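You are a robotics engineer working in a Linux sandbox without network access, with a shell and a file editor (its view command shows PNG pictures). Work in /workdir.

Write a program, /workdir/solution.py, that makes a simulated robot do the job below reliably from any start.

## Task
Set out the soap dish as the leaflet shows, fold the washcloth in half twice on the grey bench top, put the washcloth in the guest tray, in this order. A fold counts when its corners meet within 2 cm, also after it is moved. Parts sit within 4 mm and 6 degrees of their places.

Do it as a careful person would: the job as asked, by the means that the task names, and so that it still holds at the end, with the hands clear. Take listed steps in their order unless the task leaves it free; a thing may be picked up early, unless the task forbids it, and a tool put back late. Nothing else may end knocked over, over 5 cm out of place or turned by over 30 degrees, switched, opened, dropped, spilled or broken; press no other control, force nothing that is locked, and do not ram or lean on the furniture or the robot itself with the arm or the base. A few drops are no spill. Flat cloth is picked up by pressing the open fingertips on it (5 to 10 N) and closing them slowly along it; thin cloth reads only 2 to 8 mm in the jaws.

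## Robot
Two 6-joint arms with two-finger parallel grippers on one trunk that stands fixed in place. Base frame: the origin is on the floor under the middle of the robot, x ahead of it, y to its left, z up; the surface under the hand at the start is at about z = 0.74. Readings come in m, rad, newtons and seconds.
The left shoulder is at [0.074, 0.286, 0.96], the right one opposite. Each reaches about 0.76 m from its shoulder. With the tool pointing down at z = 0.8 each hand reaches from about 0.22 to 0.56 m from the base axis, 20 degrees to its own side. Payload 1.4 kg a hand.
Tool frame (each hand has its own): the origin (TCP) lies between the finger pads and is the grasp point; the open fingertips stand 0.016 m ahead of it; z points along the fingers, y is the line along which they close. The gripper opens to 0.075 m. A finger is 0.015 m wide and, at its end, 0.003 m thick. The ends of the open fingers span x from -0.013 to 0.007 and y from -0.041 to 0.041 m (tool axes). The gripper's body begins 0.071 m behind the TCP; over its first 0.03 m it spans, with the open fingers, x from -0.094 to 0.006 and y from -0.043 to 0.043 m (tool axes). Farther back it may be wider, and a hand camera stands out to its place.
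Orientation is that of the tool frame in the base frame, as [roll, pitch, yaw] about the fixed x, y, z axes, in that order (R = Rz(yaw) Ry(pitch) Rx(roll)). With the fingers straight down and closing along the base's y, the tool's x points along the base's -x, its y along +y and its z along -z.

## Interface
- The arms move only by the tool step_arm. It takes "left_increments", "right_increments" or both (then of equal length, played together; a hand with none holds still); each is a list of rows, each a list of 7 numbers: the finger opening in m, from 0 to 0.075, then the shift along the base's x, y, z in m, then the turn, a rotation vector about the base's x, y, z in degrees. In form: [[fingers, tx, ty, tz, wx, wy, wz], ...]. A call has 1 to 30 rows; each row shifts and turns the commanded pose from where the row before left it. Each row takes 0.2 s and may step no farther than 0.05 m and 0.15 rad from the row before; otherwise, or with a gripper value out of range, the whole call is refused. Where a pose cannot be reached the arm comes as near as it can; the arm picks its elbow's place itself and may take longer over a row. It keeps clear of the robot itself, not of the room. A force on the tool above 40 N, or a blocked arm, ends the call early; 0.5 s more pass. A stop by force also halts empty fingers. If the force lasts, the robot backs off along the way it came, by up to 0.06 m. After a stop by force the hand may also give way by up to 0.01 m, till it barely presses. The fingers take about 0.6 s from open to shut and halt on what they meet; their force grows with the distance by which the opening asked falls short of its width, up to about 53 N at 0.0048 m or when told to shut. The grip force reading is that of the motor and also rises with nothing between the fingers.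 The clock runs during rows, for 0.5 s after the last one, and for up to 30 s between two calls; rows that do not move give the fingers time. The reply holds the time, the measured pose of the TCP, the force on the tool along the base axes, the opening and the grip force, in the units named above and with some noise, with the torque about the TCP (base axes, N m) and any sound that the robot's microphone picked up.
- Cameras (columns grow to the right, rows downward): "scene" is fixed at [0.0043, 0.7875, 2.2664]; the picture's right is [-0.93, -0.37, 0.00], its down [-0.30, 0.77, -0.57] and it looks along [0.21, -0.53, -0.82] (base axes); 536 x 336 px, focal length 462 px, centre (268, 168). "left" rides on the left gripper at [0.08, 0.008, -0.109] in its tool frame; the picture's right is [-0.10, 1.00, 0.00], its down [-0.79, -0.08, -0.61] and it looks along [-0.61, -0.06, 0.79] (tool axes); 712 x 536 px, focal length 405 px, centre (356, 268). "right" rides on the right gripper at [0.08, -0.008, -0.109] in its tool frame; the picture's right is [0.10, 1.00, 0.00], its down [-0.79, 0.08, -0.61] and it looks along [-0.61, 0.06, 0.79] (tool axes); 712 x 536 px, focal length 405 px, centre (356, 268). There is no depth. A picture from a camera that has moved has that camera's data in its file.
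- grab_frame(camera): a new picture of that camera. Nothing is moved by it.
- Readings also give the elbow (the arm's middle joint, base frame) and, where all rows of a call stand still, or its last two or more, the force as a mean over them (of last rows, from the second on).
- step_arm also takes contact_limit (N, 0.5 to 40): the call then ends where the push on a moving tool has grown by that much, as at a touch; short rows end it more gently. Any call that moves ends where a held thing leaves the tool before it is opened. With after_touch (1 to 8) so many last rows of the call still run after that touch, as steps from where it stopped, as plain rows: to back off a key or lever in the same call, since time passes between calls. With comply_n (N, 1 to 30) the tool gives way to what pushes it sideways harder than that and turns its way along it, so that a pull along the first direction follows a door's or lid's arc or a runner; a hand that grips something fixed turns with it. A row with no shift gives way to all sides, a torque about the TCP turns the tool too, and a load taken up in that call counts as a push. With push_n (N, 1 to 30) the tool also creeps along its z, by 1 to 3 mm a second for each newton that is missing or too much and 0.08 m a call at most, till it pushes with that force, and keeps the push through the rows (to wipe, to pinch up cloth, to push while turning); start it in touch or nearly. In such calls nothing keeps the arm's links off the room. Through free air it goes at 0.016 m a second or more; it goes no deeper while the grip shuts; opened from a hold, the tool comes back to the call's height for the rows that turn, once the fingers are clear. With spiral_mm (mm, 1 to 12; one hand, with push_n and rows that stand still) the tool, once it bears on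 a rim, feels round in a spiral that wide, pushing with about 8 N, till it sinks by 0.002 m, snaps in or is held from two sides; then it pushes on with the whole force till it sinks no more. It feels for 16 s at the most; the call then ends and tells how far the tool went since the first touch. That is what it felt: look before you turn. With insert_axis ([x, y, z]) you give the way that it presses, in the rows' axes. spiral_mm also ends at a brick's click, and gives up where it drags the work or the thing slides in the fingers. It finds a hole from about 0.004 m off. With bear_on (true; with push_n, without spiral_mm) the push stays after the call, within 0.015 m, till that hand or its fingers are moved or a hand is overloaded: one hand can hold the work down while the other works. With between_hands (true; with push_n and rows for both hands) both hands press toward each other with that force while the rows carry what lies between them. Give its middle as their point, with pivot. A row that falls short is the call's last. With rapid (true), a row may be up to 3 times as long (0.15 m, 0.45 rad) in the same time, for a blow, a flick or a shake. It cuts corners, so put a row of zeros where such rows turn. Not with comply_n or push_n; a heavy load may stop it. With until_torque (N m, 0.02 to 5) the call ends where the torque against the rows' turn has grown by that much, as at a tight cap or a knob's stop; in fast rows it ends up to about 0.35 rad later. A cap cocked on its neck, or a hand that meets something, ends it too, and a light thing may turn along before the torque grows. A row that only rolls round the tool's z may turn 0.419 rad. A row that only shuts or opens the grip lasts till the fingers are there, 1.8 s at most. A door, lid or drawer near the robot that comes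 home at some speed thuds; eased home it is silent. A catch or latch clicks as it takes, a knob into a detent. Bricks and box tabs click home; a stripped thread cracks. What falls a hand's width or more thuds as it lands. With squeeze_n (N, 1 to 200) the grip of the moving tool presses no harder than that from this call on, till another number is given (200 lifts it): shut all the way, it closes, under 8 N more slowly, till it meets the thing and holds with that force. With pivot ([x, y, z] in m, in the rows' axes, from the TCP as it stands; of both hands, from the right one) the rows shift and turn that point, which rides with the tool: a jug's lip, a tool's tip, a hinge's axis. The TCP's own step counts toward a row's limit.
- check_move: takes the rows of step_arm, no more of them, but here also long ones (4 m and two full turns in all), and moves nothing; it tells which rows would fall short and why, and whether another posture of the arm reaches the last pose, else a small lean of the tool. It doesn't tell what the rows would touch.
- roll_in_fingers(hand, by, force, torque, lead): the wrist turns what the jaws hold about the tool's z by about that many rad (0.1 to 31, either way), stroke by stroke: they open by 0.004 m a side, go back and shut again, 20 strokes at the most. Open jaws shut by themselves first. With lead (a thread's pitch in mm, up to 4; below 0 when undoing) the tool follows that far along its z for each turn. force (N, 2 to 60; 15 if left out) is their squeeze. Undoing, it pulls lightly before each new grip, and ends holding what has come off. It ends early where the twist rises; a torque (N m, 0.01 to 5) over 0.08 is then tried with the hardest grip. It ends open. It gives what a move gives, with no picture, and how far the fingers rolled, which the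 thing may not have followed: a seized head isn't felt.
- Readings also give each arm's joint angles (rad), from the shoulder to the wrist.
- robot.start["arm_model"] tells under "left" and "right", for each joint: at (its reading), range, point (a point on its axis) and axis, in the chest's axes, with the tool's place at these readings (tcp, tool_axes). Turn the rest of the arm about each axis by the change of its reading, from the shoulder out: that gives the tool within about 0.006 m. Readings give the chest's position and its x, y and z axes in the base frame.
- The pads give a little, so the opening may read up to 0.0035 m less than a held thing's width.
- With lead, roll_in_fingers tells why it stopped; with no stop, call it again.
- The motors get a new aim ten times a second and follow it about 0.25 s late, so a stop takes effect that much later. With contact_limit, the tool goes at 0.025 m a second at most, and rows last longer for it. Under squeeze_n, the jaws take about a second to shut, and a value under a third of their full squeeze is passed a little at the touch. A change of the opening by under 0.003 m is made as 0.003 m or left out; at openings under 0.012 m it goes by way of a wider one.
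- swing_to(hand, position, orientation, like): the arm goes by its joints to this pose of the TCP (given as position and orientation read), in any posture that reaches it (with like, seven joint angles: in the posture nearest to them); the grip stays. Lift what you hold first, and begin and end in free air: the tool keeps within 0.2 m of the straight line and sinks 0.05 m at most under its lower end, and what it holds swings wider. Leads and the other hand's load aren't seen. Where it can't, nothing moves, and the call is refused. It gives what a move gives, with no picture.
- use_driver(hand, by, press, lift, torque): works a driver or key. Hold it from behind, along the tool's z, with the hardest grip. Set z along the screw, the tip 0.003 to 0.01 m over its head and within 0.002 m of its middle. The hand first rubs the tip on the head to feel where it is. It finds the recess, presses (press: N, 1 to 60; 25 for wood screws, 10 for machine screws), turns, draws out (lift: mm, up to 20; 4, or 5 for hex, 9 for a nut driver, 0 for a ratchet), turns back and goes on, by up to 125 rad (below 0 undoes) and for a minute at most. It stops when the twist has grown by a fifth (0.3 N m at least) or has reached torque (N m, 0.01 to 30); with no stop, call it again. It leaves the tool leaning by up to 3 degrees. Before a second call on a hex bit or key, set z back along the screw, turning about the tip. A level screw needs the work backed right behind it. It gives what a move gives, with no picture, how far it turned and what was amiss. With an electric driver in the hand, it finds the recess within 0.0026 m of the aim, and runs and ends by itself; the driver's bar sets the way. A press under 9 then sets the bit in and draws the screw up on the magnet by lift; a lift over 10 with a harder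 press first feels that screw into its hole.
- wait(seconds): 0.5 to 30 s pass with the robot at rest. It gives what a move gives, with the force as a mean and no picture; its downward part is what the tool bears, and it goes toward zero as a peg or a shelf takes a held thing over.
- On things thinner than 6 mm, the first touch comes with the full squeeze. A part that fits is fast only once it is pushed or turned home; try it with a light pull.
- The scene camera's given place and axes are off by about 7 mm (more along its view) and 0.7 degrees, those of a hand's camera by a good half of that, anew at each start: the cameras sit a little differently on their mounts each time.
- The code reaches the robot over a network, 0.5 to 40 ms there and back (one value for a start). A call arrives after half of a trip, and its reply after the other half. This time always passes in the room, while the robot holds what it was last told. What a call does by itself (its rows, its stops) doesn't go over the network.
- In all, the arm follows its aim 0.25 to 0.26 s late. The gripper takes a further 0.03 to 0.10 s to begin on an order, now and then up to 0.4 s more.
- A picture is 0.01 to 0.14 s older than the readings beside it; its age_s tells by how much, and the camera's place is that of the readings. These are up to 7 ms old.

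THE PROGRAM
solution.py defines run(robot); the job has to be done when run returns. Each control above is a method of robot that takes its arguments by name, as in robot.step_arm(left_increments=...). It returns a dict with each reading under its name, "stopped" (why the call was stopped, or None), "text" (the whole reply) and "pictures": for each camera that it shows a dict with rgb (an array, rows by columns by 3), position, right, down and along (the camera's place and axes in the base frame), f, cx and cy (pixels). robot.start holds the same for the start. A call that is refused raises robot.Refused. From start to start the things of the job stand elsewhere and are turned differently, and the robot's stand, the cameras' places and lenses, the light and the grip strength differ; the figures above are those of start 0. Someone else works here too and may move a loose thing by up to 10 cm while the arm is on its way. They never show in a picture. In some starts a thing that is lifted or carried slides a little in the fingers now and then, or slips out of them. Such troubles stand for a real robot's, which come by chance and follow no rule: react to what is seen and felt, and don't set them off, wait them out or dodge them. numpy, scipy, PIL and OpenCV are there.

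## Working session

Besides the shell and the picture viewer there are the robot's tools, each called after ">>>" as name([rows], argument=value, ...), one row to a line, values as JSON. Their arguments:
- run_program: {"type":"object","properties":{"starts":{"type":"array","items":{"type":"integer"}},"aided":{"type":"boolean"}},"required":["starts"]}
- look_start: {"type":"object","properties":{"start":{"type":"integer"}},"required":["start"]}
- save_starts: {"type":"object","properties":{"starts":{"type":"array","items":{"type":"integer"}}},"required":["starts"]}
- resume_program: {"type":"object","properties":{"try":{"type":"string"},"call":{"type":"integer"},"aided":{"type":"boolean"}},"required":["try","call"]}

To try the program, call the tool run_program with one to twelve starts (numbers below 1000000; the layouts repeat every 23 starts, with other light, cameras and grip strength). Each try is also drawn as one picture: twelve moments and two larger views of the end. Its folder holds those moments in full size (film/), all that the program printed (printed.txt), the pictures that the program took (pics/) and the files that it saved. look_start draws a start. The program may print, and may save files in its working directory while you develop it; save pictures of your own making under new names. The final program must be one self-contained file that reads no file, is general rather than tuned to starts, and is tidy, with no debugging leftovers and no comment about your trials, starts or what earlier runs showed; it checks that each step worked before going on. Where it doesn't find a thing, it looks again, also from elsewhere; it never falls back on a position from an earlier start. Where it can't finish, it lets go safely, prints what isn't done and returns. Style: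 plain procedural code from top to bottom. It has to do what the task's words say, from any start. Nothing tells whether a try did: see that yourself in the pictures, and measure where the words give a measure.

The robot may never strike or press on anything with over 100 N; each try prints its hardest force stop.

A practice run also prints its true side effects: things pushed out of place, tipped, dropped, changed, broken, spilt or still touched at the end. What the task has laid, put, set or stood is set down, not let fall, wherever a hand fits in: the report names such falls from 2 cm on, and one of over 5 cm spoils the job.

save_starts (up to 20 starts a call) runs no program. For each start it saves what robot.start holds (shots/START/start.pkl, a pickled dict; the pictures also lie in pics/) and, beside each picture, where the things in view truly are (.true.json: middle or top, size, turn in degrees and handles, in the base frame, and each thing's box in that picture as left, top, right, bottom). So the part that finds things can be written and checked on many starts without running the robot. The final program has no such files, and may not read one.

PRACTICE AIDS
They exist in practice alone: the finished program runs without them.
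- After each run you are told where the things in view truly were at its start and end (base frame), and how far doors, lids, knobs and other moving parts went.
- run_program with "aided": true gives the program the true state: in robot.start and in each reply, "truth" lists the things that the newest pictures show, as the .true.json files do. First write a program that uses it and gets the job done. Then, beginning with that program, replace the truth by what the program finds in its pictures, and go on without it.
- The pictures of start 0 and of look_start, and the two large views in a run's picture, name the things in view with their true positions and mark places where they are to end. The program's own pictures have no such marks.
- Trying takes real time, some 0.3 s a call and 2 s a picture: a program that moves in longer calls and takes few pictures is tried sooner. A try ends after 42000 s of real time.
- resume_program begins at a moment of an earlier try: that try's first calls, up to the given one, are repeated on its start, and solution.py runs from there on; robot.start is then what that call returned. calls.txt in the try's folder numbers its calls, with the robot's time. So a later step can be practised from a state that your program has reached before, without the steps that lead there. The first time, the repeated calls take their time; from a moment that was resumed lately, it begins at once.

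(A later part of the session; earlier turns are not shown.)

View /workdir/view/m.png

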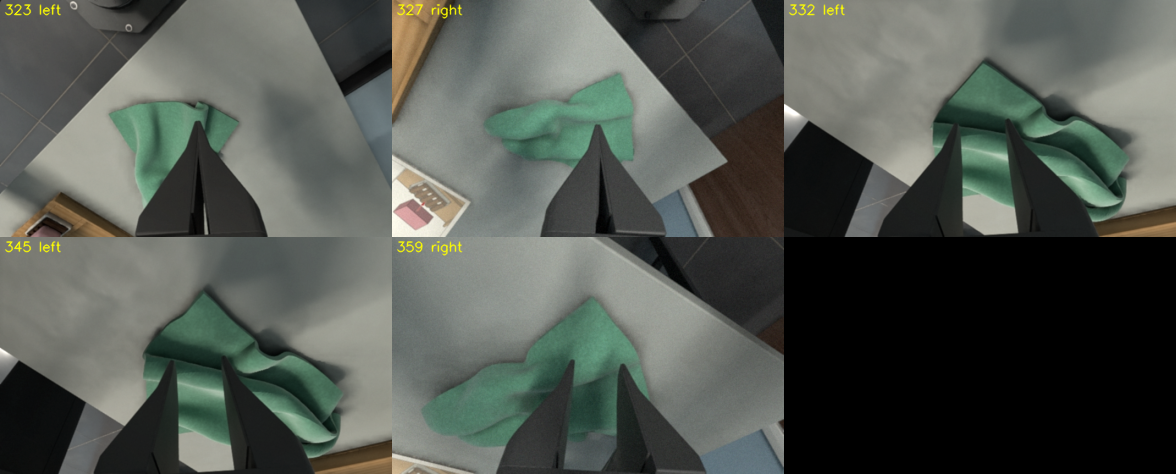

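```bash
cd /workdir && wc -l src/*.py dev/*.py && cat src/10_arm.py
```

```text
   389 src/10_arm.py
   461 src/20_see.py
   179 src/30_survey.py
   361 src/40_parts.py
   349 src/50_cloth.py
     9 dev/build.py
    11 dev/c1.py
    18 dev/c2.py
    19 dev/c3.py
    16 dev/c4.py
    26 dev/c5.py
    15 dev/cal1.py
    22 dev/cal2.py
    35 dev/cal3.py
    18 dev/cal4.py
    53 dev/cal5.py
    70 dev/cl.py
    67 dev/ctl.py
    20 dev/e1.py
    16 dev/e2.py
    17 dev/e3.py
    29 dev/e4.py
    61 dev/e5.py
    74 dev/e6.py
    22 dev/e7.py
    67 dev/exp_head.py
    56 dev/fake.py
    36 dev/fing.py
    80 dev/hooks.py
     7 dev/hv.py
    42 dev/kin.py
    44 dev/lib.py
    17 dev/mont.py
    11 dev/pick.py
    25 dev/t1.py
    15 dev/t10.py
    25 dev/t11.py
    27 dev/t12.py
    22 dev/t13.py
    20 dev/t14.py
    19 dev/t15.py
    18 dev/t16.py
    22 dev/t17.py
    13 dev/t18.py
    26 dev/t19.py
    41 dev/t2.py
    19 dev/t20.py
    24 dev/t21.py
    36 dev/t22.py
    16 dev/t3.py
    31 dev/t4.py
    14 dev/t5.py
    13 dev/t6.py
    19 dev/t7.py
    14 dev/t8.py
     7 dev/t9.py
    84 dev/vis.py
    83 dev/x7.py
  3350 total
"""Sets out the soap dish, folds the washcloth in half twice and lays it in the guest tray.

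The arms' readings are some degrees off, so both arms are first calibrated on pictures of the
tray. Every thing is then measured again from close by before it is taken or set down, and each
step is checked in a new picture. Lengths are in m, angles in rad, places in the base frame.
"""
import cv2
import numpy as np
from scipy import ndimage
from scipy.optimize import least_squares
from scipy.spatial.transform import Rotation

HANDS = ("left", "right")
OTHER = {"left": "right", "right": "left"}
BENCH_Z = 0.74
UP = np.array([0.0, 0.0, 1.0])
DEG = np.pi / 180

ROBOT = {}    # the link to the robot and its last reply
ARM = {}      # by hand: model, calibration and state of the command
THINGS = {}   # by name: where the thing was last measured
MARKS = {}    # by name: the things that haven't been moved since, as landmarks
SIGHTS = []   # measurements of landmarks, for the calibration
BENCH = {}    # the bench top's front and left edges


# ------------------------------------------------------------------ geometry

def turn(vector):
    return cv2.Rodrigues(np.asarray(vector, float))[0]


def turn_of(matrix):
    return Rotation.from_matrix(matrix).as_rotvec()


def yaw_matrix(yaw):
    return turn([0, 0, yaw])


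def yaw_of(matrix):
    return np.arctan2(matrix[1, 0], matrix[0, 0])


def wrap(angle, period=2 * np.pi):
    return (angle + period / 2) % period - period / 2


def unit(vector):
    return vector / (np.linalg.norm(vector, axis=-1, keepdims=True) + 1e-12)


def heading(yaw):
    return np.array([np.cos(yaw), np.sin(yaw), 0.0])


def compose(a, b):
    """Poses are pairs of a position and a rotation matrix."""
    return a[0] + a[1] @ b[0], a[1] @ b[1]


def inverse(a):
    return -a[1].T @ a[0], a[1].T


def flat_pose(x, y, z, yaw):
    return np.array([x, y, z], float), yaw_matrix(yaw)


def apart(a, b, lever=0.06):
    """The distance of two poses, with their turn counted at this lever."""
    return np.linalg.norm(np.r_[a[0] - b[0], lever * turn_of(a[1] @ b[1].T)])


def raised(pose, height):
    return pose[0] + height * UP, pose[1]


# ------------------------------------------------------------------ the arms

JOINTS = [0, 1, 3, 4, 5, 6]
UPRIGHT = np.array([0, 0, 1, 1, 1, 0]) * np.pi / 2
DOWN = np.diag([-1.0, 1.0, -1.0])
TIP = np.array([-0.001, 0.0, 0.016])   # between the fingertips, in the tool frame
OPEN = 0.075
FRICTION = np.array([0.0055, 0.021, 0.016, 0.010, 0.009, 0.010])   # how far a joint trails
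STIFFNESS = np.array([80.0, 80.0, 80.0, 10.0, 10.0, 10.0])         # of the joints, in N m/rad

# Spread of an arm's errors: joint zeros, shift and tilt of its base, shift and turn of its hand, sag.
ERROR_SPREAD = np.r_[np.array([1, 1.5, 1.5, 3, 3, 3]) * DEG, [0.008] * 3, [0.6 * DEG] * 2,
                     [0.003] * 3, [1.5 * DEG] * 3, [0.02] * 2]


def tool_axes(yaw, lean=0.0, side=0.0):
    """Fingers down and closing across the heading yaw; lean tips them towards that heading."""
    return yaw_matrix(yaw) @ turn([side, 0, 0]) @ turn([0, -lean, 0]) @ DOWN


def chain(hand, q):
    """The model's TCP pose at these joint angles, with a point and the axis of each joint."""
    arm = ARM[hand]
    pose, points, axes = (np.zeros(3), np.eye(3)), [], []
    for point, axis, angle in zip(arm["point"], arm["axis"], q - arm["at"]):
        points.append(pose[0] + pose[1] @ point)
        axes.append(pose[1] @ axis)
        step = turn(axis * angle)
        pose = compose(pose, (point - step @ point, step))
    return compose(pose, arm["tcp"]), np.array(points), np.array(axes)


def model_joints(hand, positions, axes):
    """Joint angles that give these TCP poses in the model; a stretched arm where too far."""
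    tcp, points, joint_axes = ARM[hand]["upright"]
    wrist = np.array([points[3, 0], points[3, 1], points[4, 2]])
    fore = points[3] - points[2]
    upper, lower = np.linalg.norm(points[2] - points[1]), np.linalg.norm(fore)
    w = positions + axes @ (DOWN.T @ (wrist - tcp[0])) - np.r_[points[0, :2], points[1, 2]]
    swing = np.arctan2(w[:, 1], w[:, 0])
    local = Rotation.from_rotvec(np.outer(-swing, UP)).as_matrix() @ axes @ DOWN.T
    pitch = np.arctan2(local[:, 0, 2], local[:, 2, 2])
    tilt = -np.arcsin(np.clip(local[:, 1, 2], -1, 1))
    roll = np.arctan2(local[:, 1, 0], local[:, 1, 1])
    drop = points[3, 2] - wrist[2]
    out = np.hypot(w[:, 0], w[:, 1]) - (points[1, 0] - points[0, 0]) + drop * np.sin(pitch)
    high = w[:, 2] + drop * np.cos(pitch)
    bend = np.arccos(np.clip((out ** 2 + high ** 2 - upper ** 2 - lower ** 2) / (2 * upper * lower), -1, 1))
    shoulder = np.arctan2(out, high) - np.arctan2(lower * np.sin(bend), upper + lower * np.cos(bend))
    elbow = bend - np.arctan2(fore[0], fore[2])
    return UPRIGHT + np.c_[swing * np.sign(joint_axes[0, 2]), shoulder, elbow, pitch - shoulder - elbow,
                           tilt * np.sign(joint_axes[4, 0]), roll * np.sign(joint_axes[5, 2])]


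def sag_levers(q):
    """Rough level distance of the wrist from the shoulder and from the elbow."""
    fore = 0.25 * np.sin(q[..., 1] + q[..., 2] - 0.24)
    return np.stack([0.26 * np.sin(q[..., 1]) + fore - 0.35, fore - 0.2], -1)


def error_frames(hand):
    error, shoulder = ARM[hand]["error"], ARM[hand]["upright"][1][1]
    tilt = turn([error[9], error[10], 0])
    return (shoulder - tilt @ shoulder + error[6:9], tilt), (TIP + error[11:14], turn(error[14:17]))


def tip_pose(hand, q, with_twists=False):
    """Calibrated pose of the fingertips; on request also its twist for each of the arm's errors."""
    error, levers = ARM[hand]["error"], sag_levers(q)
    base, mount = error_frames(hand)
    tcp, points, axes = chain(hand, q + error[:6] + np.r_[0, error[17:] * levers, 0, 0, 0])
    pose = compose(compose(base, tcp), mount)
    if not with_twists:
        return pose
    joints = np.c_[np.cross(axes, pose[0] - base[0] - points @ base[1].T), axes]
    level, none = np.eye(3)[:2], np.zeros((3, 3))
    return pose, np.r_[joints, np.c_[np.eye(3), none], np.c_[np.cross(level, pose[0] - points[1]), level],
                       np.c_[pose[1].T, none], np.c_[none, pose[1].T], joints[1:3] * levers[:, None]].T


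def joints_for(hand, poses):
    """Joint readings that put the fingertips at these poses, and how much room the joints have left."""
    error = ARM[hand]["error"]
    base, mount = (inverse(frame) for frame in error_frames(hand))
    positions, axes = np.array([p[0] for p in poses]), np.array([p[1] for p in poses])
    q = model_joints(hand, (positions + axes @ mount[0]) @ base[1].T + base[0], base[1] @ axes @ mount[1])
    q -= error[:6]
    q[:, 1:3] -= error[17:] * sag_levers(q)
    low, high = ARM[hand]["range"].T
    return np.clip(q, low, high), np.minimum(q - low, high - q).min(1)


def in_reach(hand, poses, room=0.03):
    return joints_for(hand, poses)[1].min() > room


def hand_pose(hand):
    return tip_pose(hand, ARM[hand]["q"])


def read_tcp(reply, hand):
    return (np.array(reply[hand + "_position"]),
            Rotation.from_euler("xyz", reply[hand + "_orientation"]).as_matrix())


def take_reading(reply):
    ROBOT["reply"] = reply
    for hand in HANDS:
        arm, (position, axes) = ARM[hand], read_tcp(reply, hand)
        q = model_joints(hand, position[None], axes[None])[0]
        arm.update(lead=arm["lead"] + arm.get("q", q) - q, q=q, width=reply[hand + "_grip_width"])


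def camera_pose(picture):
    axes = np.array([picture["right"], picture["down"], picture["along"]], float).T
    return np.array(picture["position"], float), Rotation.from_matrix(axes).as_matrix()


def set_up(robot):
    ROBOT["link"] = robot
    for store in (THINGS, MARKS, SIGHTS, BENCH):
        store.clear()
    start = robot.start
    chest = np.array(start["chest position"])
    for hand in HANDS:
        model = start["arm_model"][hand]
        limits = np.array(model["range"])[JOINTS] + np.outer(FRICTION + 0.012, [1, -1])
        limits[2, 0] = 0.55   # the elbow stays a little bent
        tips = compose(read_tcp(start, hand), (TIP, np.eye(3)))
        ARM[hand] = {
            "at": np.array(model["at"])[JOINTS], "range": limits,
            "point": np.array(model["point"])[JOINTS] + chest, "axis": unit(np.array(model["axis"])[JOINTS]),
            "tcp": (np.array(model["tcp"]) + chest, Rotation.from_matrix(np.array(model["tool_axes"]).T).as_matrix()),
            "camera": compose(inverse(tips), camera_pose(start["pictures"][hand])),
            "error": np.zeros(len(ERROR_SPREAD)), "grip": OPEN}
        forget_lead(hand)
        ARM[hand]["upright"] = chain(hand, UPRIGHT)
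    take_reading(start)


# ------------------------------------------------------------------ moving

def forget_lead(hand):
    """After a stop the command stands about at the reading, until the joints show how they trail it."""
    ARM[hand].update(lead=np.zeros(6), bias=np.zeros(6), unsure=np.ones(6, bool))


def send(rows, **options):
    """Plays rows for one or both hands and tells whether they ran in full."""
    count = len(next(iter(rows.values())))
    for first in range(0, count, 30):
        lists = {hand + "_increments": np.asarray(part[first:first + 30], float).tolist()
                 for hand, part in rows.items()}
        reply = ROBOT["link"].step_arm(**lists, **options)
        take_reading(reply)
        if reply["stopped"] or "out of reach" in reply["text"]:
            for hand in rows:
                forget_lead(hand)
            return False
    return True


def still_rows(openings):
    return [[opening, 0, 0, 0, 0, 0, 0] for opening in openings]


def rows_along(hand, commands):
    """Rows that take the hand's command through these joint angles."""
    arm = ARM[hand]
    poses = [chain(hand, q)[0] for q in [arm["q"] + arm["lead"], *commands]]
    return np.array([np.r_[arm["grip"], b[0] - a[0], turn_of(b[1] @ a[1].T) / DEG] for a, b in zip(poses, poses[1:])])


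def send_commands(commands, rest=1, **options):
    rows = {hand: rows_along(hand, path) for hand, path in commands.items()}
    sizes = np.max([np.maximum(np.linalg.norm(r[:, 1:4], axis=1) / 0.049, np.linalg.norm(r[:, 4:], axis=1) / 8.4)
                    for r in rows.values()], axis=0)
    pieces = sizes.astype(int) + 1
    for hand, part in rows.items():
        part[:, 1:] /= pieces[:, None]
        rows[hand] = list(np.repeat(part, pieces, axis=0)) + still_rows([ARM[hand]["grip"]] * rest)
    if not send(rows, **options):
        return False
    for hand, path in commands.items():
        ARM[hand]["lead"] = path[-1] - ARM[hand]["q"]
    return True


def follow(paths, touching=False, push=0.0, rest=1, **options):
    """Takes the joints along these paths. Each command leads its joint by what friction holds back,
    and by as much more as presses the fingertips down with the force push."""
    commands, ways, biases, before = {}, {}, {}, {hand: ARM[hand]["q"] for hand in paths}
    for hand, path in paths.items():
        aim, lead, way = ARM[hand]["q"], ARM[hand]["lead"] - ARM[hand]["bias"], np.zeros(6)
        biases[hand] = -push * tip_pose(hand, path[-1], True)[1][2, :6] / STIFFNESS
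        commands[hand] = []
        for q in path:
            moves = abs(q - aim) > 0.0015
            way = np.where(moves, np.sign(q - aim), way)
            if len(path) == 1:
                pulling = (way * lead > 0.7 * FRICTION) & (way * lead < 1.5 * FRICTION)
                lead = np.where(moves & ~pulling, 0.85 * way * FRICTION, lead)
            else:
                lead = np.where(moves, way * FRICTION, lead)
            aim = np.where(moves, q, aim)
            commands[hand].append(aim + lead + biases[hand])
        ways[hand] = way
    if not send_commands(commands, rest, **options):
        return False
    for hand in paths:
        arm = ARM[hand]
        arm["bias"] = biases[hand]
        if not touching and not push:
            slid = (ways[hand] != 0) & (abs(arm["q"] - before[hand]) > 0.004)
            arm["lead"] += slid * np.where(arm["unsure"], 1.0, 0.2) * (ways[hand] * FRICTION - arm["lead"])
            arm["unsure"] &= ~slid
    return True


def eased(count):
    """Fractions of a move that starts briskly and ends gently."""
    share = np.arange(1, count + 1) / count
    return np.sin(share * np.pi / 2) if count > 2 else share


def between(a, b, share):
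    return a[0] + share * (b[0] - a[0]), turn(share * turn_of(b[1] @ a[1].T)) @ a[1]


def move(targets, step=0.025, within=None, **options):
    """Moves the fingertips in straight lines; with within, goes on until they are that near."""
    starts = {hand: hand_pose(hand) for hand in targets}
    count = 1 + int(max(max(np.linalg.norm(pose[0] - starts[hand][0]) / step,
                            np.linalg.norm(turn_of(pose[1] @ starts[hand][1].T)) / 0.1)
                        for hand, pose in targets.items()))
    done = follow({hand: joints_for(hand, [between(starts[hand], pose, s) for s in eased(count)])[0]
                   for hand, pose in targets.items()}, **options)
    for _ in range(4 if within else 0):
        off = {hand: joints_for(hand, [pose])[0] for hand, pose in targets.items() if miss(hand, pose) > within}
        if not off:
            break
        done = follow(off, **options)
    return done


def miss(hand, pose):
    return apart(hand_pose(hand), pose)


def nudge(hand, point, shift, yaw=0.0):
    """Shifts a point that rides with the hand by a little, and turns it, with the wrist, which sticks least."""
    pose, twists = tip_pose(hand, ARM[hand]["q"], True)
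    speeds = twists[:3, 3:6] + np.cross(twists[3:, 3:6].T, point - pose[0]).T
    change = np.linalg.solve(np.r_[speeds[:2], twists[5:, 3:6]], np.r_[shift[:2], yaw])
    return follow({hand: [np.clip(ARM[hand]["q"] + np.r_[0, 0, 0, change], *ARM[hand]["range"].T)]})


def press(hands, force):
    """Lowers the fingertips onto what is just beneath them, and presses with this force."""
    for _ in range(5):
        before = {hand: hand_pose(hand) for hand in hands}
        follow({hand: joints_for(hand, [raised(before[hand], -0.001)])[0] for hand in hands}, push=force, rest=0)
        if all(before[hand][0][2] - hand_pose(hand)[0][2] < 0.0015 for hand in hands):
            break


def travel(hand, pose, height=0.0):
    """Goes to a pose by the joints; on the way the fingertips keep above height and both ends."""
    for _ in range(3):
        now, width = hand_pose(hand), ARM[hand]["width"]
        far = np.linalg.norm((pose[0] - now[0])[:2]) > 0.03 or np.linalg.norm(turn_of(pose[1] @ now[1].T)) > 0.4
        floor = max(min(now[0][2], pose[0][2]), height if far else 0.0)
        stops = [ARM[hand]["q"]] + [lifted_joints(hand, end, floor) for end in (now, pose)]
        stops.append(joints_for(hand, [pose])[0][0])
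        path = []
        for leg, (a, b) in enumerate(zip(stops, stops[1:])):
            size = np.max(abs(b - a) / [0.08, 0.08, 0.1, 0.12, 0.12, 0.13])
            for share in eased(int(size * 1.3) + 2) if size > 0.02 else ():
                q = a + share * (b - a)
                path.append(lifted_joints(hand, tip_pose(hand, q), floor) if leg == 1 else q)
        if not path or follow({hand: path}, rest=2):
            return True
        if ARM[hand]["grip"] == 0 and ARM[hand]["width"] < 0.7 * width:
            break   # what it held is gone
    return False


def lifted_joints(hand, pose, floor=0.0):
    """Joint angles for this pose, raised to floor if lower; the tool tips outwards to spare the arm."""
    position = np.r_[pose[0][:2], max(pose[0][2], floor)]
    outwards = unit(np.cross(position - ARM[hand]["point"][0], UP))
    tips = np.arange(0, 1.2, 0.01)
    q, room = joints_for(hand, [(position, turn(outwards * tip) @ pose[1]) for tip in tips])
    return q[np.argmin(tips + 20 * np.maximum(-room, 0) + np.maximum(0.85 - q[:, 2], 0))]


def set_grip(hand, opening, rows=4, **options):
    ARM[hand]["grip"] = opening
    return any(send({hand: still_rows([opening] * rows)}, **options) for _ in range(3))


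def back_off(hand, height=0.05):
    move({hand: tip_pose(hand, lifted_joints(hand, raised(hand_pose(hand), height)))}, 0.012)


def park(hand):
    """Takes the arm out to its own side, clear of the other one."""
    yaw = (0.35 if hand == "left" else -0.35)
    pose = np.r_[ARM[hand]["point"][0][:2], 0.98] + 0.22 * heading(yaw), tool_axes(yaw, 5 * DEG)
    if np.linalg.norm(hand_pose(hand)[0] - pose[0]) > 0.04:
        travel(hand, pose, 0.87)
```

```bash
cd /workdir && cat src/20_see.py
```

```text
# ------------------------------------------------------------------ pictures

# Convex pieces of the finger on the tool's +y side (y from its pad), in the tool frame.
FINGER_CUTS = [(0.016, 0.0065, -0.008, 0.003), (-0.013, 0.006, -0.029, 0.007),
               (-0.052, 0.006, -0.058, 0.024), (-0.071, 0.004, -0.060, 0.025)]
APEX = np.array([0.0062, 0.0388, 0.0150])   # the corner of an open fingertip that the camera sees on top


def project(view, points):
    local = (points - view["pose"][0]) @ view["pose"][1]
    return local[..., :2] / np.maximum(local[..., 2:], 1e-3) * view["f"] + view["centre"]


def on_plane(view, pixels, z):
    rays = np.c_[(pixels - view["centre"]) / view["f"], np.ones(len(pixels))] @ view["pose"][1].T
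    return view["pose"][0] + rays * ((z - view["pose"][0][2]) / np.minimum(rays[:, 2:], -1e-3))


def sample(image, pixels):
    """Interpolated values of an image at pixels given as an array of rows by columns by 2."""
    pixels = pixels.astype(np.float32)
    return cv2.remap(image, pixels[..., 0], pixels[..., 1], cv2.INTER_LINEAR, borderMode=cv2.BORDER_REPLICATE)


def gripper_mask(view, hand, width):
    """Where the hand's own gripper hides the view."""
    mask = np.zeros(view["rgb"].shape[:2], np.uint8)
    pieces = [[(x, y, z) for x in (0.004, -0.06) for y in (-0.062, 0.062) for z in (-0.062, -0.085)]]
    for side in (-1, 1):
        cuts = [[(x, side * (width / 2 + y), z) for x in (near, far) for y in (0, thick)]
                for z, near, far, thick in FINGER_CUTS]
        pieces += [a + b for a, b in zip(cuts, cuts[1:])]
    for piece in pieces:
        pixels = project(view | {"pose": ARM[hand]["camera"]}, np.array(piece) - TIP)
        cv2.fillConvexPoly(mask, cv2.convexHull(pixels.round().astype(np.int32)), 1)
    return cv2.dilate(mask, np.ones((9, 9), np.uint8)) > 0


def make_view(picture, camera):
    rgb = np.asarray(picture["rgb"])
    view = {"camera": camera, "rgb": rgb, "f": picture["f"], "centre": np.array([picture["cx"], picture["cy"]]) - 0.5,
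            "log": np.log(cv2.GaussianBlur(rgb.astype(np.float32), (0, 0), 0.8) + 6)}
    if camera in HANDS:
        view.update(q=ARM[camera]["q"], width=ARM[camera]["width"])
        return refresh(view)
    return view | {"pose": camera_pose(picture), "blind": np.zeros(rgb.shape[:2], bool)}


def refresh(view):
    """Works out a hand camera's place with the present calibration."""
    hand = view["camera"]
    view["hand"] = tip_pose(hand, view["q"])
    view["pose"] = compose(view["hand"], ARM[hand]["camera"])
    view["blind"] = gripper_mask(view, hand, view["width"])
    return view


def look(camera):
    return make_view(ROBOT["link"].grab_frame(camera=camera)["pictures"][camera], camera)


def shade(view, weights):
    return view["log"] @ np.array(weights, np.float32)


def fingertip_pixel(view, guess):
    """The top of the dark fingertip near this pixel, if it stands out from what is behind it."""
    left, top = int(guess[0]) - 40, int(guess[1]) - 40
    patch = cv2.GaussianBlur(view["rgb"].max(2).astype(np.float32), (0, 0), 0.7)[top:top + 100, left:left + 80]
    patch = cv2.resize(patch, None, fx=4, fy=4)
    dark, light = np.percentile(patch[-60:], 15), np.median(patch[:200])
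    mask = cv2.morphologyEx((patch < dark + 0.45 * (light - dark)).astype(np.uint8), cv2.MORPH_OPEN, np.ones((9, 9)))
    labels = cv2.connectedComponents(mask)[1]
    if light < 1.6 * dark + 5 or not labels[-1].any():
        return None
    rows, columns = np.nonzero(labels == np.bincount(labels[-1][labels[-1] > 0]).argmax())
    cap = columns[rows < rows.min() + 10]
    if rows.min() < 8 or np.ptp(cap) > 50:
        return None
    return np.array([left + (cap.mean() + 0.5) / 4 - 0.5, top + rows.min() / 4 - 0.5])


def calibrate_camera(hand, views):
    """Finds how the camera sits on the gripper from where it sees the open fingertips."""
    mount, corners = ARM[hand]["camera"], APEX * [[1, -1, 1], [1, 1, 1]] - TIP
    typical = {"rgb": np.median([view["rgb"] for view in views], axis=0)}
    seen = []
    for guess in project(views[0] | {"pose": mount}, corners):
        found = [p for p in (fingertip_pixel(view, guess) for view in views + [typical]) if p is not None]
        if not found:
            return False
        seen.append(np.median(found, axis=0))

    def moved(x):
        return mount[0] + x[:3], mount[1] @ yaw_matrix(x[3])

    change = least_squares(lambda x: (project(views[0] | {"pose": moved(x)}, corners) - seen).ravel(),
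                           np.zeros(4), x_scale=0.01).x
    if np.linalg.norm(change[:3]) > 0.02 or abs(change[3]) > 2 * DEG:
        return False
    ARM[hand]["camera"] = moved(change)
    return True


# ------------------------------------------------------------------ shapes of the things

# Weights of log red, green and blue that are high on a material.
WOODY, BRIGHT, WHITE = (1, 0, -1), (1 / 3, 1 / 3, 1 / 3), (0, 0.3, 0.7)
BROWN, PINK, GREEN = (1, -0.7, -0.45), (1, -2, 1), (-1, 1.5, -0.5)
TRAY_FLOOR, DECK, POCKET_Y, WELL_Y, WELL = 0.005, 0.013, 0.100, -0.039, 0.194
X, Y, Z = np.eye(3)


def edge_points(a, b, faces, weights, radius=0.0, crease=False):
    """Points along an edge between two faces. A crease shows from every side, others only as an outline."""
    a, b = np.array(a, float), np.array(b, float)
    count = max(2, round(np.linalg.norm(b - a) / 0.004))
    return [(a + (b - a) * (i + 0.5) / count - radius * (faces[0] + faces[1]), unit(b - a), *faces,
             weights, radius, crease) for i in range(count)]


def ring_points(half, y, z, level, facing, weights, radius=0.0, trim=0.0, crease=False):
    """The four edges of a level rectangle; facing is 1 for a block and -1 for a hole."""
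    points = []
    for s in (-1, 1):
        points += edge_points((s * half[0], y - half[1] + trim, z), (s * half[0], y + half[1] - trim, z),
                              (level, facing * s * X), weights, radius, crease)
        points += edge_points((trim - half[0], y + s * half[1], z), (half[0] - trim, y + s * half[1], z),
                              (level, facing * s * Y), weights, radius, crease)
    return points


def block_points(size, weights, radius, corner):
    half = np.array(size[:2]) / 2
    points = ring_points(half, 0, size[2], Z, 1, weights, radius, corner)
    points += ring_points(half, 0, 0, -Z, 1, weights, radius, corner)
    for sx, sy in ((1, 1), (1, -1), (-1, 1), (-1, -1)):
        x, y = sx * half[0], sy * half[1]
        points += edge_points((x, y, radius), (x, y, size[2] - radius), (sx * X, sy * Y), weights, corner)
    return points


def shape(size, boxes, points, tone, period):
    names = ("point", "along", "face", "other face", "weights", "radius", "crease")
    return {"size": np.array(size), "boxes": np.array(boxes, float), "tone": tone, "period": period,
            **{name: np.array(values) for name, values in zip(names, zip(*points))}}


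def tray_shape(w=0.103, n=0.142, h=0.026, wall=0.006, pocket=(0.0485, 0.030)):
    front = WELL_Y + WELL / 2
    boxes = [[(-w, -n, 0), (wall - w, n, h)], [(w - wall, -n, 0), (w, n, h)], [(-w, -n, 0), (w, wall - n, h)],
             [(-w, -n, 0), (w, n, TRAY_FLOOR)], [(-w, front, 0), (w, POCKET_Y - pocket[1], DECK)],
             [(-w, POCKET_Y + pocket[1], 0), (w, n, DECK)], [(-w, front, 0), (-pocket[0], n, DECK)],
             [(pocket[0], front, 0), (w, n, DECK)]]
    points = ring_points((w, n), 0, 0, -Z, 1, WOODY) + ring_points(pocket, POCKET_Y, DECK, Z, -1, BRIGHT, crease=True)
    for s in (-1, 1):
        points += edge_points((s * w, -n, h), (s * w, n, h), (Z, s * X), WOODY)
        points += edge_points((s * (w - wall), wall - n, h), (s * (w - wall), n, h), (Z, -s * X), BRIGHT, crease=True)
    points += edge_points((-w, -n, h), (w, -n, h), (Z, -Y), WOODY)
    points += edge_points((wall - w, n, DECK), (w - wall, n, DECK), (Z, Y), WOODY)
    points += edge_points((wall - w, wall - n, h), (w - wall, wall - n, h), (Z, Y), BRIGHT, crease=True)
    points += edge_points((wall - w, front, DECK), (w - wall, front, DECK), (Z, -Y), BRIGHT, crease=True)
    return shape((2 * w, 2 * n, h), boxes, points, (WOODY, 0.35), 2 * np.pi)


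def dish_shape(n=0.0475, w=0.029, h=0.018, wall=0.003, radius=0.0015, corner=0.005):
    boxes = [[(-n, -w, 0), (n, w, 0.004)], [(-n, -w, 0), (wall - n, w, h)], [(n - wall, -w, 0), (n, w, h)],
             [(-n, -w, 0), (n, wall - w, h)], [(-n, w - wall, 0), (n, w, h)]]
    points = block_points((2 * n, 2 * w, h), WHITE, radius, corner)
    points += ring_points((n - wall, w - wall), 0, h, Z, -1, WHITE, radius, wall)
    return shape((2 * n, 2 * w, h), boxes, points, None, np.pi)


def rest_shape(n=0.042, w=0.0235, h=0.022, runner=0.007, step=0.014, slat=0.009, pitch=0.0188, radius=0.0012):
    boxes, points = [], []
    for s in (-1, 1):
        y = s * (w - runner / 2)
        boxes.append([(-n, y - runner / 2, 0), (n, y + runner / 2, step)])
        points += [(p[0] + y * Y, *p[1:]) for p in block_points((2 * n, runner, step), BROWN, radius, radius)]
    for x in pitch * np.arange(-2, 3):
        boxes.append([(x - slat / 2, -w, step), (x + slat / 2, w, h)])
        points += [(p[0] + (x, 0, step), *p[1:]) for p in block_points((slat, 2 * w, h - step), BROWN, radius, radius)]
    return shape((2 * n, 2 * w, h), boxes, points, ((1, -0.7, -0.3), 0.2), np.pi)


def soap_shape(n=0.037, w=0.021, h=0.026, radius=0.0065):
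    return shape((2 * n, 2 * w, h), [[(-n, -w, 0), (n, w, h)]], block_points((2 * n, 2 * w, h), PINK, radius, radius),
                 (PINK, 0.2), np.pi)


SHAPES = {"tray": tray_shape(), "dish": dish_shape(), "rest": rest_shape(), "soap": soap_shape()}
PARTS = ("dish", "rest", "soap")


# ------------------------------------------------------------------ measuring a thing by its edges

BLOOM = 0.85   # pixels by which blur moves an edge to its dark side, for each unit of its steepness


def rays_hit(boxes, eye, points, near, far):
    """Whether the lines of sight through the points meet a box between two multiples of their length."""
    rays = points - eye + 1e-9
    a, b = (boxes[:, None, 0] - eye) / rays, (boxes[:, None, 1] - eye) / rays
    enter, leave = np.minimum(a, b).max(2), np.maximum(a, b).min(2)
    return ((enter < leave) & (leave > near) & (enter < far)).any(0)


def visible_edges(view, name, pose, others):
    """The points of a thing's edges that this view shows, with their outward normals and colour weights."""
    form = SHAPES[name]
    eye = pose[1].T @ (view["pose"][0] - pose[0])
    sight = unit(form["point"] - eye)
    normal = unit(np.cross(form["along"], sight))
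    outline = (sight * form["face"]).sum(1) * (sight * form["other face"]).sum(1) < 0
    outwards = np.where(form["crease"][:, None], form["other face"], form["face"] + form["other face"])
    normal *= np.sign((normal * outwards).sum(1))[:, None]
    points = form["point"] + normal * form["radius"][:, None]
    beside = points + normal * (0.0004 + 0.45 * form["radius"][:, None])
    if name == "dish":
        hidden = rays_hit(form["boxes"], eye, beside, 0, 1.02)
    else:
        hidden = rays_hit(form["boxes"], eye, beside + normal * 0.001, 0, 9) | rays_hit(form["boxes"], eye, beside, 0, 9)
    covered = rays_hit(form["boxes"], eye, points + 0.0004 * Z, 0, 0.995)
    shown = np.where(form["crease"], ~covered, outline & ~hidden)
    points, normal = pose[0] + points[shown] @ pose[1].T, normal[shown] @ pose[1].T
    pixels = project(view, points)
    height, width = view["blind"].shape
    free = (pixels > 4).all(1) & (pixels < [width - 5, height - 5]).all(1)
    free &= (points - view["pose"][0]) @ view["pose"][1][:, 2] > 0.03
    free[free] &= ~view["blind"][pixels[free, 1].astype(int), pixels[free, 0].astype(int)]
    for other, (position, axes) in others.items():
        boxes = SHAPES[other]["boxes"] + np.array([[-1, -1, 0], [1, 1, 1]]) * (0.0 if other == "tray" else 0.0012)
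        free &= ~rays_hit(boxes, axes.T @ (view["pose"][0] - position), (points - position) @ axes, 0, 1)
    return points[free], normal[free], form["weights"][shown][free]


def edge_profiles(view, name, pose, others, reach):
    """For each visible edge point: how sharply the thing's colour ends along its normal, in steps of half
    a pixel, how many pixels the point moves that way when the thing shifts or turns, and how far the
    brighter side seems to spill over the edge."""
    points, normals, weights = visible_edges(view, name, pose, others)
    if len(points) < 15:
        return None
    pixels = project(view, points)
    across = (project(view, points + 1e-4 * normals) - pixels) / 1e-4
    levers, directions = (points - pose[0]) @ pose[1], normals @ pose[1]
    slopes = np.c_[directions, np.cross(levers, directions)] * np.linalg.norm(across, axis=1)[:, None]
    steps = np.arange(-reach - 1.5, reach + 1.6, 0.5)
    line = pixels[:, None] + unit(across)[:, None] * steps[:, None]
    along = unit(across)[:, None, ::-1] * [1, -1]
    colours = np.mean([sample(view["log"], line + along * shift) for shift in (-2.4, -1.2, 0, 1.2, 2.4)], axis=0)
    falls = np.pad(colours[:, :-4] - colours[:, 4:], ((0, 0), (2, 2), (0, 0)))
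    fall = (falls * weights[:, None]).sum(2)
    fall[sample(view["blind"].astype(np.float32), line) > 0] = 0
    return steps, fall, slopes, BLOOM * (falls * abs(weights[:, None])).sum(2) / abs(weights).sum(1)[:, None]


def edge_offsets(steps, fall, bloom, reach):
    """How far from each point the picture's edge lies, in pixels; NaN where none shows."""
    best = np.clip((fall * np.exp(-0.5 * (steps / reach) ** 2)).argmax(1), 3, len(steps) - 4)
    before, peak, after = (fall[np.arange(len(best)), best + i] for i in (-1, 0, 1))
    offsets = steps[best] + 0.25 * np.clip((before - after) / np.minimum(before - 2 * peak + after, -1e-6), -1, 1)
    offsets -= bloom[np.arange(len(best)), best]
    return np.where((peak > 0.06) & (before > 0) & (after > 0) & (peak >= np.maximum(before, after)), offsets, np.nan)


def best_shift(view, name, pose, spread, search, others):
    """Tries all small shifts and level turns of a thing, and gives the pose at which most edges meet."""
    sight = (pose[0] - view["pose"][0]) @ pose[1]
    edges = edge_profiles(view, name, pose, others, 1.5 * search * view["f"] / np.linalg.norm(sight) + 8)
    if not edges:
        return pose
    steps, fall, slopes, _ = edges
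    shifts = np.linspace(-search, search, 17)
    x, y, depth, yaw = (a.ravel() for a in np.meshgrid(shifts, shifts, np.linspace(-2, 2, 5) * spread[2],
                                                       np.linspace(-5, 5, 9) * DEG))
    moves = np.c_[np.c_[x, y, 0 * x] + np.outer(depth, sight / max(abs(sight[2]), 0.6 * np.linalg.norm(sight))),
                  np.outer(yaw, Z)]
    index = np.clip(np.round((moves @ slopes.T - steps[0]) * 2).astype(int), 0, len(steps) - 1)
    best = moves[np.tanh(fall / 0.2)[np.arange(len(fall)), index].sum(1).argmax()]
    return compose(pose, (best[:3], turn(best[3:])))


def fit(view, name, pose, spread, search=0.006, others=None):
    """Lays a thing's edges on those of the picture, starting from a pose that is known to about spread
    (shift and turn in its own axes). Gives the pose, the share of edge points that fit and their normal
    equations, or None if too little of it shows."""
    prior, others, reach = pose, others or {}, 3.5
    if name == "tray":
        reach = max(reach, search * view["f"] / np.linalg.norm(pose[0] - view["pose"][0]))
    else:
        pose = best_shift(view, name, pose, spread, search, others)
    for reach in [max(2.5, reach * 0.7 ** i) for i in range(3 + int(np.log(reach / 2.5) / 0.357))]:
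        edges = edge_profiles(view, name, pose, others, reach)
        if not edges:
            return None
        offsets = edge_offsets(*edges[:2], edges[3], reach)
        found = ~np.isnan(offsets)
        offsets, slopes = offsets[found], edges[2][found]
        away = np.r_[pose[1].T @ (pose[0] - prior[0]), turn_of(prior[1].T @ pose[1])]
        step = np.zeros(6)
        for width in np.array([1.0, 0.5, 0.3, 0.25, 0.25]) * reach:
            weight = 1 / (1 + ((offsets - slopes @ step) / width) ** 2) ** 2 / max(1.0, reach / 4) ** 2
            normal = slopes.T @ (slopes * weight[:, None])
            step = np.linalg.solve(normal + np.diag(spread ** -2.0), slopes.T @ (weight * offsets) - away / spread ** 2)
        pose = compose(pose, (step[:3], turn(step[3:])))
    rest = offsets - slopes @ step
    near = abs(rest) < np.maximum(1.0, 0.0005 * np.linalg.norm(slopes[:, :3], axis=1))
    return {"pose": pose, "share": near.sum() / len(found), "count": len(found),
            "normal": normal, "pull": slopes.T @ (weight * rest)}


# ------------------------------------------------------------------ searching the bench

CELL = 0.002


def grid_over(low, high, cell=CELL):
    return np.stack(np.meshgrid(*(np.arange(a, b, cell) for a, b in zip(low, high)), indexing="ij"), -1)


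GRID = grid_over((0.12, -0.70), (0.86, 0.56))


def bench_margin(points):
    """How far these points lie inside the bench top's front and left edges."""
    return np.minimum(points[..., 0] - BENCH.get("front", 0.0), BENCH.get("left", 1.0) - points[..., 1])


def from_above(view, image, z, grid=GRID):
    """An image redrawn on a grid at the level z, and how well the view shows each cell."""
    points = np.dstack([grid, np.full(grid.shape[:2], z)])
    pixels = project(view, points)
    clear = np.pad(~view["blind"][2:-2, 2:-2], 2).astype(np.float32)
    rays = points - view["pose"][0]
    steep = -rays[..., 2] / np.linalg.norm(rays, axis=2)
    shown = (sample(clear, pixels) > 0.99) & (rays @ view["pose"][1][:, 2] > 0.03) & (steep > 0.3)
    return sample(image, pixels), (shown * steep ** 2).astype(np.float32)


def colourful(view):
    """How far each pixel's colour is from the bench top's grey."""
    tint = cv2.blur(view["log"] - view["log"].mean(2, keepdims=True), (3, 3))
    some = tint[::4, ::4][~view["blind"][::4, ::4]]
    return np.linalg.norm(tint - np.median(some[np.linalg.norm(some, axis=1) <= np.percentile(np.linalg.norm(some, axis=1), 40)], axis=0), axis=2)


def evidence(views, name, level, grid):
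    """For each cell, between -1 and 1: whether it looks like this thing, standing at that level."""
    form, total, weight = SHAPES[name], 0.0, 0.15
    for view in views:
        if form["tone"]:
            weights, threshold = form["tone"]
            tone, shown = from_above(view, shade(view, weights), level + form["size"][2] * 0.6, grid)
            vote = np.clip((tone - threshold) / (0.4 * threshold), -1, 1)
            if name == "rest":
                light, _ = from_above(view, shade(view, BRIGHT), level + form["size"][2] * 0.6, grid)
                usual = np.percentile(light[shown > 0], 70) if shown.any() else 0.0
                vote = np.minimum(vote, np.clip((usual - 0.35 - light) / 0.15, -1, 1))
        else:
            light, shown = from_above(view, shade(view, WHITE), level + form["size"][2], grid)
            ridge = cv2.morphologyEx(light, cv2.MORPH_TOPHAT, np.ones((6, 6), np.uint8))
            vote = cv2.dilate(np.clip(ridge / 0.07 - 1, -1, 1), np.ones((3, 3), np.uint8))
            vote[from_above(view, colourful(view), level + form["size"][2], grid)[0] > 0.15] = -1
        total, weight = total + vote * shown, weight + shown
    return (total / weight).astype(np.float32)


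def template(name, yaw):
    size = SHAPES[name]["size"]
    half = int((np.hypot(size[0], size[1]) / 2 + 0.03) / CELL)
    cells = np.stack(np.meshgrid(*[np.arange(-half, half + 1) * CELL] * 2, indexing="ij"), -1)
    outside = (abs(cells @ yaw_matrix(yaw)[:2, :2]) - size[:2] / 2).max(2)
    if name == "dish":
        on, off = abs(outside + 0.0015) < 0.002, (abs(outside + 0.0015) > 0.009) & (outside < 0.018)
    else:
        on, off = outside < 0, (outside > 0.006) & (outside < 0.022)
    return (on / on.sum() - off / off.sum()).astype(np.float32) / 2


def candidates(views, name, count, middle=(0.47, -0.05), radius=0.5, level=BENCH_Z):
    """The likeliest poses of a thing within radius of middle, best first."""
    span = radius + SHAPES[name]["size"][:2].max()
    grid = grid_over(np.maximum(np.array(middle[:2]) - span, GRID[0, 0]),
                     np.minimum(np.array(middle[:2]) + span, GRID[-1, -1]))
    votes = evidence(views, name, level, grid)
    yaws = np.arange(0, np.pi, 6 * DEG)
    scores = np.array([cv2.filter2D(votes, -1, template(name, yaw), borderType=cv2.BORDER_CONSTANT) for yaw in yaws])
    allowed = (np.linalg.norm(grid - middle[:2], axis=2) < radius) & (bench_margin(grid) > 0)
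    best, poses = np.where(allowed, scores.max(0), -1), []
    while len(poses) < count and best.max() > 0.12:
        i, j = np.unravel_index(best.argmax(), best.shape)
        poses.append(flat_pose(*grid[i, j], level, yaws[scores[:, i, j].argmax()]))
        dbg("candidate", name, best[i, j], ps(poses[-1])) if radius > 0.2 else 0
        best[np.linalg.norm(grid - grid[i, j], axis=2) < 0.04] = -1
    return poses


# ------------------------------------------------------------------ calibration

def is_calibrated(hand):
    return sum(sight["hand"] == hand for sight in SIGHTS) >= 4


def note_sight(view, name, found):
    """Keeps a measurement of a thing that lies on the bench; it is one landmark until it is moved."""
    fresh = {"place": np.r_[found["pose"][0][:2], yaw_of(found["pose"][1])]}
    sight = {"hand": view["camera"], "q": view["q"], "mark": MARKS.setdefault(name, fresh),
             "normal": found["normal"], "pull": found["pull"], "seen": compose(inverse(view["pose"]), found["pose"]),
             "depth": 0.002 if name == "tray" else 0.008}
    SIGHTS.append(sight)
    calibrate()
    if sight["misfit"] > 40:
        dbg("new mark", name, sight["misfit"], fresh["place"], MARKS[name]["place"])
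        sight["mark"] = MARKS[name] = fresh
        calibrate()


def levelled(pose, z):
    return flat_pose(pose[0][0], pose[0][1], z, yaw_of(pose[1]))


def calibrate():
    """Fits the errors of both arms, and the places of the landmarks, to all sights."""
    marks = list({id(sight["mark"]): sight["mark"] for sight in SIGHTS}.values())
    column = {id(mark): 2 * len(ERROR_SPREAD) + 3 * i for i, mark in enumerate(marks)}
    play = np.array([0.1, 0.1, 0.1, 0.25, 0.25, 0.25]) * DEG
    for lenience in (100.0, 10.0, 3.0, 1.0, 1.0):
        stiffness = np.r_[np.tile(ERROR_SPREAD ** -2.0, 2), np.ones(3 * len(marks))]
        normal = np.diag(stiffness)
        pull = -stiffness * np.r_[ARM["left"]["error"], ARM["right"]["error"], np.zeros(3 * len(marks))]
        for sight in SIGHTS:
            hand, place = sight["hand"], sight["mark"]["place"]
            tips, twists = tip_pose(hand, sight["q"], True)
            position, axes = compose(compose(tips, ARM[hand]["camera"]), sight["seen"])
            gap = np.r_[axes.T @ (np.r_[place[:2], BENCH_Z] - position), turn_of(axes.T @ yaw_matrix(place[2]))]
            carried = np.r_[axes.T @ (twists[:3] + np.cross(twists[3:].T, position - tips[0]).T), axes.T @ twists[3:]]
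            slopes = np.zeros((6, len(pull)))
            first = HANDS.index(hand) * len(ERROR_SPREAD)
            slopes[:, first:first + len(ERROR_SPREAD)] = -carried
            first = column[id(sight["mark"])]
            slopes[:3, first:first + 2], slopes[3:, first + 2] = axes.T[:, :2], axes[2]
            depth = np.r_[sight["seen"][0] @ sight["seen"][1], 0, 0, 0] * sight["depth"]
            noise = ((carried[:, :6] * play ** 2) @ carried[:, :6].T + np.outer(depth, depth)
                     + np.diag([0.0007 ** 2] * 3 + [(0.2 * DEG) ** 2] * 3))
            soften = np.linalg.inv(np.eye(6) + sight["normal"] @ noise)
            weight = soften @ sight["normal"]
            force = soften @ sight["pull"] - weight @ gap
            sight["misfit"] = force @ np.linalg.solve(weight + np.eye(6), force)
            trust = 1 / (1 + sight["misfit"] / (12 * lenience))
            normal += trust * slopes.T @ weight @ slopes
            pull += trust * slopes.T @ force
        step = np.linalg.solve(normal, pull)
        for hand, change in zip(HANDS, step[:2 * len(ERROR_SPREAD)].reshape(2, -1)):
            ARM[hand]["error"] = ARM[hand]["error"] + change
        for mark in marks:
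            mark["place"] = mark["place"] + step[column[id(mark)]:][:3]
    for name, mark in MARKS.items():
        THINGS[name] = flat_pose(*mark["place"][:2], BENCH_Z, mark["place"][2])
```

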